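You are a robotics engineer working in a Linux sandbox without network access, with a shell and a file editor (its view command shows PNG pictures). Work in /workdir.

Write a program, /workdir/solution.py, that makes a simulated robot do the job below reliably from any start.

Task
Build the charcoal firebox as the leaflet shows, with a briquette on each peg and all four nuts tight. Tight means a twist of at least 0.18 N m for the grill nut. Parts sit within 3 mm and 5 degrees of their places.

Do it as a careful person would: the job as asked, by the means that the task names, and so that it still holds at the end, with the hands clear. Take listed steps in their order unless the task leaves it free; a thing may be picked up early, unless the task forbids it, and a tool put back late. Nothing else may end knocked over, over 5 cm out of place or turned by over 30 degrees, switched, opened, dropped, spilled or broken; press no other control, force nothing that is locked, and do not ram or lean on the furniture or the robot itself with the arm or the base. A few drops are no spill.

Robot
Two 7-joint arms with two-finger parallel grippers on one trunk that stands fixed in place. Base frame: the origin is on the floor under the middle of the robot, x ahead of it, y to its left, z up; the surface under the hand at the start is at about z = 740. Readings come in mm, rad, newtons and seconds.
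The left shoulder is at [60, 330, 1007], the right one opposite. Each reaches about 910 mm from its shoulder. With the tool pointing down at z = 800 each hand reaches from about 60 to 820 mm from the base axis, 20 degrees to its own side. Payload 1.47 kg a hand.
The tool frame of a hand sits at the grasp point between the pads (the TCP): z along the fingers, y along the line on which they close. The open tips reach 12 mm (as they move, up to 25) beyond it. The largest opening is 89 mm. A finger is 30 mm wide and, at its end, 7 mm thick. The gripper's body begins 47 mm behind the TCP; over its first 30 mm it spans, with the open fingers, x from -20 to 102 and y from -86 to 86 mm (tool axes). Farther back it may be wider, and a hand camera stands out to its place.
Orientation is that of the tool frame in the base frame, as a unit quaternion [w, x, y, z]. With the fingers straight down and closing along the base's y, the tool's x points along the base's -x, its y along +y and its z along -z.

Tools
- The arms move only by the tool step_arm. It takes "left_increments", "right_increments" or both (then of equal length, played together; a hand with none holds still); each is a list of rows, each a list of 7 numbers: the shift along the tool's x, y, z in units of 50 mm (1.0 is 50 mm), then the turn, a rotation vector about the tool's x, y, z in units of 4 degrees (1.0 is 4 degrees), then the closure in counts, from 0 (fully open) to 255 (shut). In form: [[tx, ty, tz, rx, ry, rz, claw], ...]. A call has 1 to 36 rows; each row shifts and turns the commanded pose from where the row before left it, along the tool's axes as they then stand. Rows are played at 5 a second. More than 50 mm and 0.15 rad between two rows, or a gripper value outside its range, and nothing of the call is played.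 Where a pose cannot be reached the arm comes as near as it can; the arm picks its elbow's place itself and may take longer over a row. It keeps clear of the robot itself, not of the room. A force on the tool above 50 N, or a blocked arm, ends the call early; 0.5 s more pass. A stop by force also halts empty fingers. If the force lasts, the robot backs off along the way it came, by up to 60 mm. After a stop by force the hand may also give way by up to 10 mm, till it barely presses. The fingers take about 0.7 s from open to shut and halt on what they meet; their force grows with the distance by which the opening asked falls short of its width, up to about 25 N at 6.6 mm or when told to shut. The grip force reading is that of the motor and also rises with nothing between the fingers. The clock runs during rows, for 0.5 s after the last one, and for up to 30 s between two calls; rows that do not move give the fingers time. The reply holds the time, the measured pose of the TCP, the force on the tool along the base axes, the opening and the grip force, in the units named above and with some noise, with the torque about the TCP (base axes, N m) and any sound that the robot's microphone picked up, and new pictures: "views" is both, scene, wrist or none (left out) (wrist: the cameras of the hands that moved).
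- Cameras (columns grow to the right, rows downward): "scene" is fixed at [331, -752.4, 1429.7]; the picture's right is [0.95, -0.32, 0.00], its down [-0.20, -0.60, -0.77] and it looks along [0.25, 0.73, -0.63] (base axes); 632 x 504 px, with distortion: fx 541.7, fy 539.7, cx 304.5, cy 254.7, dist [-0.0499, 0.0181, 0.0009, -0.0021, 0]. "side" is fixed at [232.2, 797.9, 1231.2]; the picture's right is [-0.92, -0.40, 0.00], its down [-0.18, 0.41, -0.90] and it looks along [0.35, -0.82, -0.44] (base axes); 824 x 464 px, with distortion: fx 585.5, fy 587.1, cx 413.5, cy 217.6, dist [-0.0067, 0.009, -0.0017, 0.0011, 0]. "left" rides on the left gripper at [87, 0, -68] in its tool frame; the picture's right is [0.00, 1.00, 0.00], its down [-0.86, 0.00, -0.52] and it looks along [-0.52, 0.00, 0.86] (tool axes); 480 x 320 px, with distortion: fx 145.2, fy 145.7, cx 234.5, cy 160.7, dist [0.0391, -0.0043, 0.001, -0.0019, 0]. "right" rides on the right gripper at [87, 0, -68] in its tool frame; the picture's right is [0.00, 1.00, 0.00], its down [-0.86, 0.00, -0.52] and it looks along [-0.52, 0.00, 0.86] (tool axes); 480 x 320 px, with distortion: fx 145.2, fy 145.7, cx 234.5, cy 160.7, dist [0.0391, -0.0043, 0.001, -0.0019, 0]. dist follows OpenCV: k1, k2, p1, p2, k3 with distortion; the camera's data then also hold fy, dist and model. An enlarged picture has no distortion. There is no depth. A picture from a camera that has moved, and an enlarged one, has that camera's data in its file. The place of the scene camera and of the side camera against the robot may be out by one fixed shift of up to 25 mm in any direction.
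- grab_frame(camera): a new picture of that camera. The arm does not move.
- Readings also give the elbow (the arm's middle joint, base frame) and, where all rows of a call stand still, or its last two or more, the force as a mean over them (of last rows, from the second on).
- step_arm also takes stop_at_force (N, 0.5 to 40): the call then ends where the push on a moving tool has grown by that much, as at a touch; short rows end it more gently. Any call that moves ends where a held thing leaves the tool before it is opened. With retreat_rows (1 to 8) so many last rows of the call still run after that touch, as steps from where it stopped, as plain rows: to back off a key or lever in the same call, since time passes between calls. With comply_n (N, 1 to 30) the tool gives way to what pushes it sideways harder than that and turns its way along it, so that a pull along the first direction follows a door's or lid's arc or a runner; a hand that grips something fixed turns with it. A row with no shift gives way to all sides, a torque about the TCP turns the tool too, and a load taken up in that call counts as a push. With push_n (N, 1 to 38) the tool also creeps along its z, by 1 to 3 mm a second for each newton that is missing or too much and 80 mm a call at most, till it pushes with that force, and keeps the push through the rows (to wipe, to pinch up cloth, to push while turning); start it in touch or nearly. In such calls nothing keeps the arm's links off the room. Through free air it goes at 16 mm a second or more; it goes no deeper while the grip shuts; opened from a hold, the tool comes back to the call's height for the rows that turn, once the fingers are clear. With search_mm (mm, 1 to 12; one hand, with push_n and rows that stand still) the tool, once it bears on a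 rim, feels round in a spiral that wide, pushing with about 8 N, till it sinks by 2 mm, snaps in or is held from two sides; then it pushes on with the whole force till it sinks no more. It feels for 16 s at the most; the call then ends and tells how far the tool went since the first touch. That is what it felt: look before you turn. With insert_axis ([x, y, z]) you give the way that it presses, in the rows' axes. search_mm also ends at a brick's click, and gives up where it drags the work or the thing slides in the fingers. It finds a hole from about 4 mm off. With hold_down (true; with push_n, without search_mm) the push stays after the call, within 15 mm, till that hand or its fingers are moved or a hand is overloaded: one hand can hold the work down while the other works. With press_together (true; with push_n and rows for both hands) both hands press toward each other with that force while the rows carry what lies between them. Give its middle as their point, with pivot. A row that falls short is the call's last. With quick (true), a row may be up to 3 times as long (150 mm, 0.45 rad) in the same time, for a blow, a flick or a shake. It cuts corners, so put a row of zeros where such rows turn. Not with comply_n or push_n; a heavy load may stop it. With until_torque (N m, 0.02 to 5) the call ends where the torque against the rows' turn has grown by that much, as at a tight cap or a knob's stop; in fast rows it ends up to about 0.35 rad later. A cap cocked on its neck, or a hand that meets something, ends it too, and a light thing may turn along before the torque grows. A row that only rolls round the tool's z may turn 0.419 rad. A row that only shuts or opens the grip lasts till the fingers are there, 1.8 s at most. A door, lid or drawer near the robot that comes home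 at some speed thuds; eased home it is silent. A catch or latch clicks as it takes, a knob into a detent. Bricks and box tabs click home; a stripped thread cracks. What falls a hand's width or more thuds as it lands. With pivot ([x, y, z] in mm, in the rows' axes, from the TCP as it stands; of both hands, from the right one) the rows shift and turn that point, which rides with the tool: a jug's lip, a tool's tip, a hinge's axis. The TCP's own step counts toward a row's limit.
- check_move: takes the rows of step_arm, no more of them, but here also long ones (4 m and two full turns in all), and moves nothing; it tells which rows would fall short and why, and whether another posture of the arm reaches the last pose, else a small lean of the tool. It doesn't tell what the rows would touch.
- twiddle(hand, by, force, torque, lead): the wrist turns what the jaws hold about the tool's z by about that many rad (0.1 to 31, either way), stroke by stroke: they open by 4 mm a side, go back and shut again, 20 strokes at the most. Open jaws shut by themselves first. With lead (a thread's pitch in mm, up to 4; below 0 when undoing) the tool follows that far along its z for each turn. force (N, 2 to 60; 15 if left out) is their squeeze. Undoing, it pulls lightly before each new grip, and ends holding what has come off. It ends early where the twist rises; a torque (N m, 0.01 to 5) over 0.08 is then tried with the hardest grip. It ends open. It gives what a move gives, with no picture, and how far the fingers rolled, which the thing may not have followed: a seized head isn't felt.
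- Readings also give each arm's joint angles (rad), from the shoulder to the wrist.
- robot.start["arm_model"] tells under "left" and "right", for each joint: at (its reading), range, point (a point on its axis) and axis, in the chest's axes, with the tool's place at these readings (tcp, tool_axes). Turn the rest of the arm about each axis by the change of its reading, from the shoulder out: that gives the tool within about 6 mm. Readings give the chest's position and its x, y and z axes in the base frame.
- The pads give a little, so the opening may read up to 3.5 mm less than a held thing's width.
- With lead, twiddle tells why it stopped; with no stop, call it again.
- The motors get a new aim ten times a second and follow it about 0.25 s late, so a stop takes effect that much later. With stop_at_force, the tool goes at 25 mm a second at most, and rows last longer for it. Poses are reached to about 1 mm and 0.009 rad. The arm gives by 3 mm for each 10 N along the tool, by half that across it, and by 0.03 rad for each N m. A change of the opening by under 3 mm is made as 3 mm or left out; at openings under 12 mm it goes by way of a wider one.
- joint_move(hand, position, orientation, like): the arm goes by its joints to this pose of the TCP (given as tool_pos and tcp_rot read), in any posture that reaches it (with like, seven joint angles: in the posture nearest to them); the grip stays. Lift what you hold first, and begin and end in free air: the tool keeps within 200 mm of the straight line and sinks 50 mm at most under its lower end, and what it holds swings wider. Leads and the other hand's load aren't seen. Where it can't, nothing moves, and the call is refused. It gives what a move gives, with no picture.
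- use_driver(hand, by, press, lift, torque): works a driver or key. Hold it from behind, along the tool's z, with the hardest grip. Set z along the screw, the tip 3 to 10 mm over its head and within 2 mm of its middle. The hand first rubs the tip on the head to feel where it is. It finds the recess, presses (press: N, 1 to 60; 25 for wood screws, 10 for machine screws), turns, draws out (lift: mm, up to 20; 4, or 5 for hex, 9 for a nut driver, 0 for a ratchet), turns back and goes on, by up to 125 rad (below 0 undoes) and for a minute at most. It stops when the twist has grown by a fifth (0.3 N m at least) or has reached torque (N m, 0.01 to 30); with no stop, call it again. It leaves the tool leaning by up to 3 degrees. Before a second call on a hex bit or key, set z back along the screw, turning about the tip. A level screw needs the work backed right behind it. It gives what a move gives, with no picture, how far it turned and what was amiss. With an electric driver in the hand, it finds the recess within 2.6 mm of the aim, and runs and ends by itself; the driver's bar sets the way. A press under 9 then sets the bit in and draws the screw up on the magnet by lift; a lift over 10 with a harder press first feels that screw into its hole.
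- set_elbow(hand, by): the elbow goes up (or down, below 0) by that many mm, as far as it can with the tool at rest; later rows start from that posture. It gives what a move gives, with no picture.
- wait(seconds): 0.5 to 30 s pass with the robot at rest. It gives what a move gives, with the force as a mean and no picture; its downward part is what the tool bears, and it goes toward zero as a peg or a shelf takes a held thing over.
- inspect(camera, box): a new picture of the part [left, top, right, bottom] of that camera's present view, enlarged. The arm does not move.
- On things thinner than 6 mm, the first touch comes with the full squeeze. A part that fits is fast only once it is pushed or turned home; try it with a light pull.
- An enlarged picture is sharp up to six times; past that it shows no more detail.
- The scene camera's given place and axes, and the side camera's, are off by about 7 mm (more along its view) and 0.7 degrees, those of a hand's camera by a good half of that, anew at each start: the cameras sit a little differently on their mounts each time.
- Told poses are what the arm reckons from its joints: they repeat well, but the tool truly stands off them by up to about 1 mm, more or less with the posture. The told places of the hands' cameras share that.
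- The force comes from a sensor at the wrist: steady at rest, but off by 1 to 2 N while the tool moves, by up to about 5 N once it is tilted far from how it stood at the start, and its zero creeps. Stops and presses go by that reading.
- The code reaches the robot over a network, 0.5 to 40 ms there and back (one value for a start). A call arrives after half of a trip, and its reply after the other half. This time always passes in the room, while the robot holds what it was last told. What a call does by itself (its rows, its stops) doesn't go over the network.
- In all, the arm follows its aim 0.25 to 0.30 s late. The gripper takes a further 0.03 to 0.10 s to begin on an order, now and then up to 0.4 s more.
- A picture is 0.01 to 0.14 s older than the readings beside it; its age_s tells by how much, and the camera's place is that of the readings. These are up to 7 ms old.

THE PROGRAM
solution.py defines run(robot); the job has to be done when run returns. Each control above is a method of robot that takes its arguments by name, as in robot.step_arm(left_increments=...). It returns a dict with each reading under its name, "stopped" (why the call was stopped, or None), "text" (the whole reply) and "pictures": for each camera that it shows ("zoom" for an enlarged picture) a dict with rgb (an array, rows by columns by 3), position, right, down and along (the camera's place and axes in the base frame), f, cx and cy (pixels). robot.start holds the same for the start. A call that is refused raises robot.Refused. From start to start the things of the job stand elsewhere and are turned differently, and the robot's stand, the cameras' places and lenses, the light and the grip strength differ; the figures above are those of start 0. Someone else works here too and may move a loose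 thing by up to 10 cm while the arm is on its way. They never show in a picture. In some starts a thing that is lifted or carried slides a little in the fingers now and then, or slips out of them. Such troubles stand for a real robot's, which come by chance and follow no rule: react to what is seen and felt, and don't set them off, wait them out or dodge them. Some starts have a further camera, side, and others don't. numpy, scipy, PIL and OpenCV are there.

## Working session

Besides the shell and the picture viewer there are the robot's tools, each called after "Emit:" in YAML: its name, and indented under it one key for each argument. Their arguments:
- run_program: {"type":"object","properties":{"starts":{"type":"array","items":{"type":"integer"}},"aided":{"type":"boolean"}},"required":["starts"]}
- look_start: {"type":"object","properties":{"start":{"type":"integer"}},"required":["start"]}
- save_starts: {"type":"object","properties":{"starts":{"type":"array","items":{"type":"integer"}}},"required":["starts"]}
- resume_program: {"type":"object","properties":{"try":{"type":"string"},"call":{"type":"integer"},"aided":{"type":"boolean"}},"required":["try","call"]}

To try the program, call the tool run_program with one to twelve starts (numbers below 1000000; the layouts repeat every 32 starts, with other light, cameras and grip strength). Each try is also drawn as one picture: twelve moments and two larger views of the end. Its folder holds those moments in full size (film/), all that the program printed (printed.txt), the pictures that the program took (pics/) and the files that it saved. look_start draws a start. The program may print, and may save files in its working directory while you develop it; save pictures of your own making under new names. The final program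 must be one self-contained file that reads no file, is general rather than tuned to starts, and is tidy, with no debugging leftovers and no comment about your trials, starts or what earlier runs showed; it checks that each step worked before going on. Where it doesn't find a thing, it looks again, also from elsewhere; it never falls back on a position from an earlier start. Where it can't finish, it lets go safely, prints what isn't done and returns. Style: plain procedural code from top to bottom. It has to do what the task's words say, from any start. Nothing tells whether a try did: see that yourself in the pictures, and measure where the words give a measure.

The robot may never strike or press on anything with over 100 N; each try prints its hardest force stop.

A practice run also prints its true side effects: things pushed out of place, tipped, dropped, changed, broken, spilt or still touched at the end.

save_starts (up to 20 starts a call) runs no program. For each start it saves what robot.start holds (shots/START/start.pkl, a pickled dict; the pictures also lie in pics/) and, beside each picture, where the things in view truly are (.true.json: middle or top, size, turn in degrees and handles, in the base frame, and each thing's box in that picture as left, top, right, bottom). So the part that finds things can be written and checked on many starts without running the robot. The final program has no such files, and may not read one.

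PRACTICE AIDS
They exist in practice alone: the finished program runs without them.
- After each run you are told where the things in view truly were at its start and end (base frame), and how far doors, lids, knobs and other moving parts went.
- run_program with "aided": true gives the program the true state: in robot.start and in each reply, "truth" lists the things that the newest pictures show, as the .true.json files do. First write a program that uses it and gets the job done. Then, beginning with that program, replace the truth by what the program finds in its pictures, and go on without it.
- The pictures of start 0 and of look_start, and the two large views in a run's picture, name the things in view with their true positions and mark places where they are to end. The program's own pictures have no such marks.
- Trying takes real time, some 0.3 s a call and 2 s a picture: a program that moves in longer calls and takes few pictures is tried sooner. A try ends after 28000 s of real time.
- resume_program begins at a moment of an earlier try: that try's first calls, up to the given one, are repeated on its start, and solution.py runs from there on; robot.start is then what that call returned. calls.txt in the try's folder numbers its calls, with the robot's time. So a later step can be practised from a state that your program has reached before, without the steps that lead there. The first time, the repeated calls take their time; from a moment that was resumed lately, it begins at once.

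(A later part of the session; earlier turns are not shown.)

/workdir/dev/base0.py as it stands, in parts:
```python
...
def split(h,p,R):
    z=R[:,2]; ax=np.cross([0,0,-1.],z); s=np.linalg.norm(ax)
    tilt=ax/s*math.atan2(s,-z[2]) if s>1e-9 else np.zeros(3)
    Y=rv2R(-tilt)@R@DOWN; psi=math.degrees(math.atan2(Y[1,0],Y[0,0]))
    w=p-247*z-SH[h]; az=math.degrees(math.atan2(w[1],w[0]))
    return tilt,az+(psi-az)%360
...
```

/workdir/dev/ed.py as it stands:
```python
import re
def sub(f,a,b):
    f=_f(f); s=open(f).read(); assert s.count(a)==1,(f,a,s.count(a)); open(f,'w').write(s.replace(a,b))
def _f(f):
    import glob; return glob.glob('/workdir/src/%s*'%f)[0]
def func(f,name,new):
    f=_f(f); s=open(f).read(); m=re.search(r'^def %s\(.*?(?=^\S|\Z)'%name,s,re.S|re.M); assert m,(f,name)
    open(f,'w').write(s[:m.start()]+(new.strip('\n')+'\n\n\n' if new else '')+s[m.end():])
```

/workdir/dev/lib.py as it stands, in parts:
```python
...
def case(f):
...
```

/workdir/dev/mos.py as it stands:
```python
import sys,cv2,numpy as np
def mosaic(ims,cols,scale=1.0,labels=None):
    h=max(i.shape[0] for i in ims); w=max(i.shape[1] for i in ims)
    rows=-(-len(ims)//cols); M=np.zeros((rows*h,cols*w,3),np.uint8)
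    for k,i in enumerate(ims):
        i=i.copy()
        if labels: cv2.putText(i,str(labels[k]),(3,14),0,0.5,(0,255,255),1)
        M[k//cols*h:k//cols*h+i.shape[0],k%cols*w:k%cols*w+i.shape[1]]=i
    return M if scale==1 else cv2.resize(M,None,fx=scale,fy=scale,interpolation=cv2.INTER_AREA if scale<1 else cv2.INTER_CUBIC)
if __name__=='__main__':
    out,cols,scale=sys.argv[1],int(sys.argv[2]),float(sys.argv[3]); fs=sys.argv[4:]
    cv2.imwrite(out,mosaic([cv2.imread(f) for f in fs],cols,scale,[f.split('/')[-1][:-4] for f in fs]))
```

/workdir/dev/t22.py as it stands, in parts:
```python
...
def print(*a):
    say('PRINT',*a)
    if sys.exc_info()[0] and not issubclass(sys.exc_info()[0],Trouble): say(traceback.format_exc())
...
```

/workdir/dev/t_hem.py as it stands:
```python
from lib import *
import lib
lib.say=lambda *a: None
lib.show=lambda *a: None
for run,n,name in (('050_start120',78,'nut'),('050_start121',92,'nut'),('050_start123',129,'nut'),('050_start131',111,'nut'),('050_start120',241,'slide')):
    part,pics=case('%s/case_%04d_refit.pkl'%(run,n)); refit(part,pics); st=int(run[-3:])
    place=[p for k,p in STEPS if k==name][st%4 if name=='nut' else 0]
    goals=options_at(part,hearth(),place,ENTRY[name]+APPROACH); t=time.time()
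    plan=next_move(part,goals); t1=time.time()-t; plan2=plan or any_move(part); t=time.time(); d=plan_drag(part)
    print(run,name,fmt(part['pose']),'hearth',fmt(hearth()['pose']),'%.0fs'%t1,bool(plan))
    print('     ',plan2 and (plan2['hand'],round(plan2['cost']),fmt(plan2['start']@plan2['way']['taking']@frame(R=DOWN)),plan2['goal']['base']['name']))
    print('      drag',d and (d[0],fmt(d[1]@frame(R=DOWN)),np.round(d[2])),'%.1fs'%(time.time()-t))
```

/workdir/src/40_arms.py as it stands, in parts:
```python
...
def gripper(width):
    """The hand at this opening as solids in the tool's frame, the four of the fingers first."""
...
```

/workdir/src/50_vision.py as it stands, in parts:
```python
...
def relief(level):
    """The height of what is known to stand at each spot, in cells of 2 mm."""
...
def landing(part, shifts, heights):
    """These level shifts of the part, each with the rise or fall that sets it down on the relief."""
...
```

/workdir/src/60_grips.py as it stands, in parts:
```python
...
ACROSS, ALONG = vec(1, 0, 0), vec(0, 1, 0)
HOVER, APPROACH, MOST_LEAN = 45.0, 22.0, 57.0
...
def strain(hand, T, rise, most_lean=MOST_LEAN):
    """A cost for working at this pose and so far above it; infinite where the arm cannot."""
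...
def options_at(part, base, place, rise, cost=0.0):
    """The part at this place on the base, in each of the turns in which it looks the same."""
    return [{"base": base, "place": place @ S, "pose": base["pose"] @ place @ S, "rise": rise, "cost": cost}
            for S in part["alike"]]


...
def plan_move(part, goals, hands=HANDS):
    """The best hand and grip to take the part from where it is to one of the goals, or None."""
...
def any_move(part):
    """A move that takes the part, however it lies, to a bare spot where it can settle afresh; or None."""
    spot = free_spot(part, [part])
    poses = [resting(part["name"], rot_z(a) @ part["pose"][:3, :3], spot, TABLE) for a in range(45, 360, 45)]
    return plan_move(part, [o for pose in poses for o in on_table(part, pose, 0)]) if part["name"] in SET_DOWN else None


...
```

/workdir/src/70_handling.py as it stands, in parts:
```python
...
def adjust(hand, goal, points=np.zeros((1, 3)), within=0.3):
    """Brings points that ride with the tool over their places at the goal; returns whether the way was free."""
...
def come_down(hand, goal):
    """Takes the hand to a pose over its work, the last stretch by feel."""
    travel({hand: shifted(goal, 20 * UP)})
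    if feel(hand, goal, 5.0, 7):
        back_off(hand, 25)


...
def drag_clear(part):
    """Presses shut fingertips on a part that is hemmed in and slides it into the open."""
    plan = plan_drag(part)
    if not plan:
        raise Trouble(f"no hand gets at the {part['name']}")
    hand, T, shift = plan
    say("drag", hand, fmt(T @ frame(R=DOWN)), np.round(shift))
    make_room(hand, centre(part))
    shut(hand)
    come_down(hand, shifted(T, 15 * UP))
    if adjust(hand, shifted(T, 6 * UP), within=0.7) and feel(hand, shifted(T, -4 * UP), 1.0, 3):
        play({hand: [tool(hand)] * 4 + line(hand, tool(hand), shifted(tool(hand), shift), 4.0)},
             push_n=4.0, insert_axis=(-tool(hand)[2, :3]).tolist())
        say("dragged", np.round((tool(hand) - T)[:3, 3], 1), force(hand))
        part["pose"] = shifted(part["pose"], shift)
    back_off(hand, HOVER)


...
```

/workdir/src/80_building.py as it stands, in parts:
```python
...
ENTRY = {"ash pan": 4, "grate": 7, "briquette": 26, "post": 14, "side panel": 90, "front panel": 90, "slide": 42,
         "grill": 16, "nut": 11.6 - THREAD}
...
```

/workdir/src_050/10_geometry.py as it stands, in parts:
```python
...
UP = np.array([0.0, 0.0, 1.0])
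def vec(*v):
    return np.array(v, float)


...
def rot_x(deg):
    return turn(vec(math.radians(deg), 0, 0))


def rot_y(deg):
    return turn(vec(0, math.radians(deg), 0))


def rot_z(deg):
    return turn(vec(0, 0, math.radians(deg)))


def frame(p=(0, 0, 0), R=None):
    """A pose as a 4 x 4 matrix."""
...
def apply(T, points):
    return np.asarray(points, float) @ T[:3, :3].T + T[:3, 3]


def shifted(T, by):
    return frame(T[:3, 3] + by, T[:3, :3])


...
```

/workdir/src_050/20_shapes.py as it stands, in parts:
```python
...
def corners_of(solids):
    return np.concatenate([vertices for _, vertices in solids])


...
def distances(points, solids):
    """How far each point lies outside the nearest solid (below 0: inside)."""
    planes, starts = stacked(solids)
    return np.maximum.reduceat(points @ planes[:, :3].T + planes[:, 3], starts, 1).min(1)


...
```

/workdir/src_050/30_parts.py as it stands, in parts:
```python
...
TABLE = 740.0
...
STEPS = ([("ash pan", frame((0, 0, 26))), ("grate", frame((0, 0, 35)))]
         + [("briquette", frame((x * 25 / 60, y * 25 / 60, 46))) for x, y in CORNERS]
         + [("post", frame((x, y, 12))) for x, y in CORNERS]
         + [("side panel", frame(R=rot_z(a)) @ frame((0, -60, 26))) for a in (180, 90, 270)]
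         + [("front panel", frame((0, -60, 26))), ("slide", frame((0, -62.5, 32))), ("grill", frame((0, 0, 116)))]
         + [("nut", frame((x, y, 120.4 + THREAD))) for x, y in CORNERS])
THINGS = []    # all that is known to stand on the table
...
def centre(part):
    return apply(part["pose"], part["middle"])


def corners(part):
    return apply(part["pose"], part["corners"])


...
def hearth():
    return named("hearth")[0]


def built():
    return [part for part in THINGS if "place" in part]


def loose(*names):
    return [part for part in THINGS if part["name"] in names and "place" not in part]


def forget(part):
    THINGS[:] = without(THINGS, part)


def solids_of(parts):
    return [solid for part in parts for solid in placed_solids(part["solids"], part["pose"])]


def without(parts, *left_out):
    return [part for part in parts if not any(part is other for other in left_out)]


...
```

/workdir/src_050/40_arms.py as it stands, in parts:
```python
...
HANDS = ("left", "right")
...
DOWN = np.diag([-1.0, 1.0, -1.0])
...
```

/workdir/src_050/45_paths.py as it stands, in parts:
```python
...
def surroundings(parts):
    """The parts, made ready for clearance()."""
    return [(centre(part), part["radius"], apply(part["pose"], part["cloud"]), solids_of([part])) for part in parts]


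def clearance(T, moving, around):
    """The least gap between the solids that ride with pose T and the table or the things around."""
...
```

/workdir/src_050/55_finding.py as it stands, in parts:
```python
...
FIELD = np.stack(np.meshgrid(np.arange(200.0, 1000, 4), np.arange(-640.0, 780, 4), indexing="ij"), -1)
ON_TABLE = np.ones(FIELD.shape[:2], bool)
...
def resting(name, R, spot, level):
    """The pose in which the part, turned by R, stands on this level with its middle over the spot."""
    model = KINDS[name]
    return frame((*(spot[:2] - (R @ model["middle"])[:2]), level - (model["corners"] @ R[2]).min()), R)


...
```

View /workdir/pics/a.png

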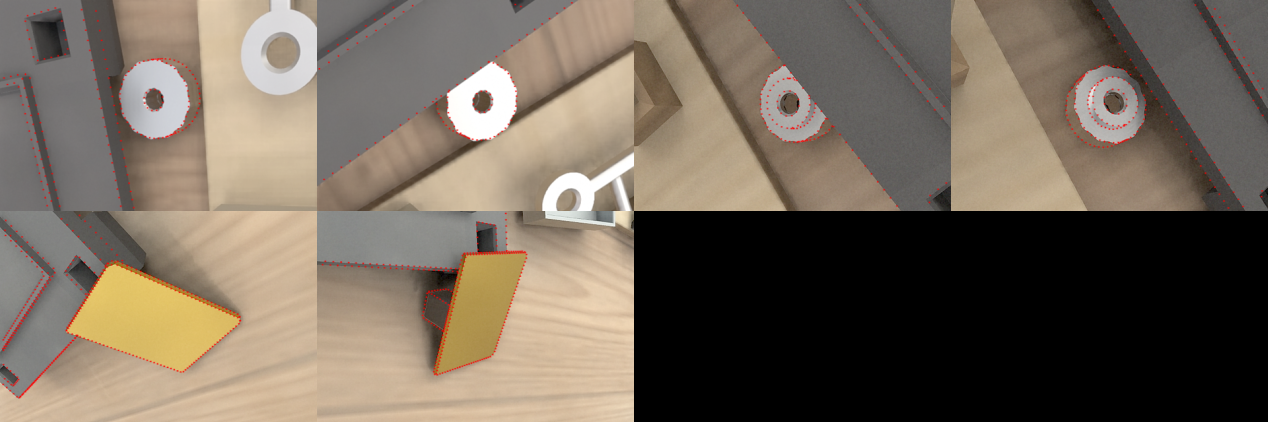

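```bash
cd /workdir && python - <<'E'
import sys; sys.path.insert(0,'dev')
from ed import *
func('60','plan_drag','''def ways_out(part):
    """Level shifts along which the part can slide, those that bring it into the open first."""
    points, ways = apply(part["pose"], part["cloud"]), []
    walls = [solid for solid in solids_of(without(THINGS, part)) if solid[1][:, 2].max() > points[:, 2].min() + 3]
    at_first = min(0.0, distances(points, walls).min())
    for azimuth, length in itertools.product(range(0, 360, 10), (45, 80, 120)):
        shift = rot_z(azimuth) @ (length, 0, 0)
        room = [distances(points + share * shift, walls).min() for share in np.linspace(0.1, 1, length // 10)]
        if min(room) > at_first - 2 and (centre(part) + shift)[0] > FIELD[ON_TABLE][:, 0].min() + 80 + part["radius"]:
            ways.append((0.1 * length - min(room[-1], 35) - 0.2 * min(np.mean(room), 35), shift))
    return [shift for _, shift in sorted(ways, key=lambda way: way[0])]


def plan_drag(part):
    """The hand, its pose and the shift with which fingertips on the part's top slide it into the open; or None."""
    plumb = centre(part) + np.arange(-60, 60, 0.5)[:, None] * UP
    top = plumb[np.flatnonzero(distances(plumb, solids_of([part])) < 1)[-1]]
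    around, fingers, stances = surroundings(without(THINGS, part)), gripper(0), []
    for yaw, (lean, aside) in itertools.product(range(0, 360, 10), ((0, 0), (0, 5), (0, -5), (20, -4), (-20, 4),
                                                                    (40, -4), (-40, 4))):
        R = rot_z(yaw) @ rot_x(lean) @ DOWN
        tips = corners_of(fingers) @ R.T
        T = frame(top + rot_z(yaw) @ (aside * ALONG) - tips[tips[:, 2] < tips[:, 2].min() + 0.5].mean(0), R)
        room = min(clearance(shifted(T, height * UP), fingers, around) for height in (0, 25))
        stances += [(strain(hand, T, HOVER) + abs(aside) + 5 * max(0.0, 4 - room), hand, T) for hand in HANDS if room > 1]
    stances.sort(key=lambda stance: stance[0])
    for shift, (cost, hand, T) in itertools.product(ways_out(part)[:12], stances):
        if cost + strain(hand, shifted(T, shift), HOVER) < math.inf \\
                and all(clearance(shifted(T, share * shift), fingers, around) > 1 for share in np.linspace(1, 0.1, 8)):
            return hand, T, shift
    return None
''')
sub('70','''    come_down(hand, shifted(T, 15 * UP))
    if adjust(hand, shifted(T, 6 * UP), within=0.7) and''','''    come_down(hand, shifted(T, 25 * UP))
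    if adjust(hand, shifted(T, 15 * UP), within=0.7) and''')
E
cd dev; sed -i 's/plan=next_move(part,goals); t1=time.time()-t; plan2=plan or any_move(part)/plan=plan2=None; t1=0/' t_hem.py; python t_hem.py | grep -v None; cat > t_mc.py <<'E'
from lib import *
import lib, multiprocessing as mp, sys
lib.say=lambda *a: None
lib.show=lambda *a: None
STATES=sorted(glob.glob('/workdir/runs/045_*/state_*.pkl'))
def state_for(run,name):
    n=[l.split()[0] for l in open(run+'/log.txt') if 'STATE advance '+name in l][0]
    return run+'/state_%04d.pkl'%int(n)
def one(k):
    rng=np.random.default_rng(k); name=sys.argv[1]; run=sorted(glob.glob('/workdir/runs/045_start*'))[k%12]
    case(state_for(run,name)); part=loose(name)[0]; forget(part)
    tilts={'nut':[0,180,90],'slide':[65,-90],'briquette':[0,90]}[name]; tilt=tilts[k//12%len(tilts)]
    for _ in range(500):
        R=rot_z(rng.uniform(0,360))@(rot_y(tilt) if name=='briquette' else rot_x(tilt))
        side=rot_z(90*rng.integers(4))@vec(rng.uniform(-85,85),-75-part['radius']*.6-rng.uniform(0,25),0)
        spot=apply(hearth()['pose'],side); part['pose']=resting(name,R,spot,TABLE)
        part['pose']=shifted(part['pose'],landing(part,np.zeros((1,3)),relief(TABLE))[0])
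        if corners(part)[:,2].min()<749 and distances(apply(part['pose'],part['cloud']),solids_of(THINGS)).min()>-0.5: break
    THINGS.append(part); goals=options_at(part,hearth(),STEPS[len(built())][1],ENTRY[name]+APPROACH); t=time.time()
    if plan_move(part,goals): return tilt,'direct',0
    if any_move(part): return tilt,'any',0
    t=time.time(); d=plan_drag(part)
    return tilt,'drag' if d else 'NONE',round(time.time()-t,1),np.round(centre(part)),np.round(side)
if __name__=='__main__':
    with mp.Pool(2) as P: R=P.map(one,range(int(sys.argv[2])),2)
    import collections; print(sorted(collections.Counter(r[:2] for r in R).items()), max(r[2] for r in R))
    for r in R:
        if r[1]=='NONE': print(r)
E
time python t_mc.py nut 72
```

```text
050_start120 nut [561.3 194.8 748.1] tilt 0.8 yaw -1.7 hearth [538.5  56.6 740. ] tilt 0.0 yaw -81.4 0s False
      drag ('left', '[560.3 200.3 788.3] tilt 20.0 yaw -170.0', array([-79., -14.,   0.])) 1.1s
050_start121 nut [587.4 -37.2 740.1] tilt 0.0 yaw -0.5 hearth [544.5  47.1 740. ] tilt 0.0 yaw -84.1 0s False
      drag ('right', '[587.4 -42.2 779.3] tilt 0.0 yaw 180.0', array([118.,  21.,   0.])) 1.1s
050_start123 nut [441.7 -35.2 754. ] tilt 180.0 yaw 47.9 hearth [532.1 -45.9 740.3] tilt 0.2 yaw -94.0 0s False
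      drag ('right', '[437.9 -31.9 779.3] tilt 0.0 yaw -130.0', array([-45.,   0.,   0.])) 0.9s
050_start131 nut [540.  201.3 753.9] tilt 179.0 yaw -76.3 hearth [553.2 116.3 740. ] tilt 0.0 yaw -81.4 0s False
      drag ('left', '[540.1 206.2 779.2] tilt 0.0 yaw 180.0', array([-118.,   21.,    0.])) 1.0s
050_start120 slide [459.6 -43.1 756.2] tilt 86.3 yaw 165.4 hearth [538.8  56.3 740. ] tilt 0.0 yaw -81.4 0s False
      drag ('left', '[457.1 -17.5 786.1] tilt 0.0 yaw 110.0', array([-79., -14.,   0.])) 0.8s
[((0, 'NONE'), 1), ((0, 'direct'), 17), ((0, 'drag'), 6), ((90, 'NONE'), 1), ((90, 'any'), 3), ((90, 'direct'), 4), ((90, 'drag'), 16), ((180, 'NONE'), 4), ((180, 'any'), 11), ((180, 'drag'), 9)] 1.7
(0, 'NONE', 1.5, array([653., 230., 747.]), array([-47.,  89.,   0.]))
(180, 'NONE', 1.4, array([644., 163., 747.]), array([-30.,  89.,   0.]))
(180, 'NONE', 1.4, array([623.,  61., 747.]), array([-60.,  89.,   0.]))
(180, 'NONE', 1.6, array([652., 135., 747.]), array([48., 90.,  0.]))
(180, 'NONE', 1.6, array([612., -87., 747.]), array([44., 89.,  0.]))
(90, 'NONE', 1.7, array([654., 186., 753.]), array([-2., 91.,  0.]))
real	4m47.478s
user	9m28.349s
sys	0m0.354s
```

```bash
cd /workdir; tail -40 dev/t22.py; wc -l src/*.py
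```

```text
    for _ in range(400):
        spot=vec(rng.uniform(380,640),rng.uniform(-250,450),rng.uniform(830,930))
        T=frame(spot,tool(hand)[:3,:3]); low=vec(*spot[:2],775)
        if spot[0]>FIELD[ON_TABLE][:,0].min()+130 and distances(low[None],tall).min()>45+part['radius'] and can_reach(hand,T,30) and route(hand,T): break
    make_room(hand,spot); travel({hand:T},exactly=False)
    a=rng.uniform(0,360); v=rot_z(a)@vec(rng.uniform(0,25),0,0); v[0]=abs(v[0])
    HELD.pop(hand); CLAW[hand]=float(np.clip(round((FULL_OPENING-part['width']-rng.uniform(4,14))/.35),0,255))
    play({hand:[shifted(T,v*k) for k in (1,2)]}); command('wait',seconds=1.0)
    part['pose']=shifted(part['pose'],v)
    say('DROP',part['name'],np.round(centre(part)))
    raise Lost('it was dropped',part)
def run(robot):
    start=int(re.findall(r'start(\d+)',os.getcwd())[-1]) if re.findall(r'start(\d+)',os.getcwd()) else int(abs(robot.start['left_tool_pos'][0])*10)
    RNG[0]=np.random.default_rng(start)
    chest = vec(*robot.start["chest position"])
    LINK.update(robot=robot, left=chest + (60, 330, 0), right=chest + (60, -330, 0), lenses=robot.start["pictures"])
    READING.update(robot.start); CLAW.update(left=0.0, right=0.0)
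    try:
        attempt(take_stock,*SURVEYS[0])
        for _ in range(3):
            if free_pull() is not None: attempt(draw_hearth_near)
        t0=READING['t']
        for name,until in PLAN:
            place=[p for n,p in STEPS if n==name][start%4 if name in ('nut','briquette') else 0]
            for p in sorted(_loose(name),key=lambda p:centre(p)[0])[1:]: p['parked']=True
            while READING['t']-t0<until:
                n=DROPS[0]; SETBACKS.clear()
                for tries in range(1,9):
                    attempt(advance,name,place)
                    if DROPS[0]>n: break
                    if tries%5==0: attempt(look_everywhere,name)
                say('RESULT',name,DROPS[0]>n,tries)
                if DROPS[0]==n: break
    except Exception:
        say(traceback.format_exc()); keep('crash')
    builtins.print(' '.join('%s:%s'%(l.split()[3][:2],l.split()[-1] if 'True' in l else 'FAIL') for l in open('log.txt') if 'RESULT' in l))
def print(*a):
    say('PRINT',*a)
    if sys.exc_info()[0] and not issubclass(sys.exc_info()[0],Trouble): say(traceback.format_exc())
PLAN=[('nut',380),('slide',680)]
    14 src/00_head.py
    79 src/10_geometry.py
   121 src/20_shapes.py
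   168 src/30_parts.py
   176 src/40_arms.py
   137 src/45_paths.py
   304 src/50_vision.py
   320 src/55_finding.py
   302 src/60_grips.py
   276 src/70_handling.py
   292 src/80_building.py
   267 src/85_survey.py
  2456 total
```

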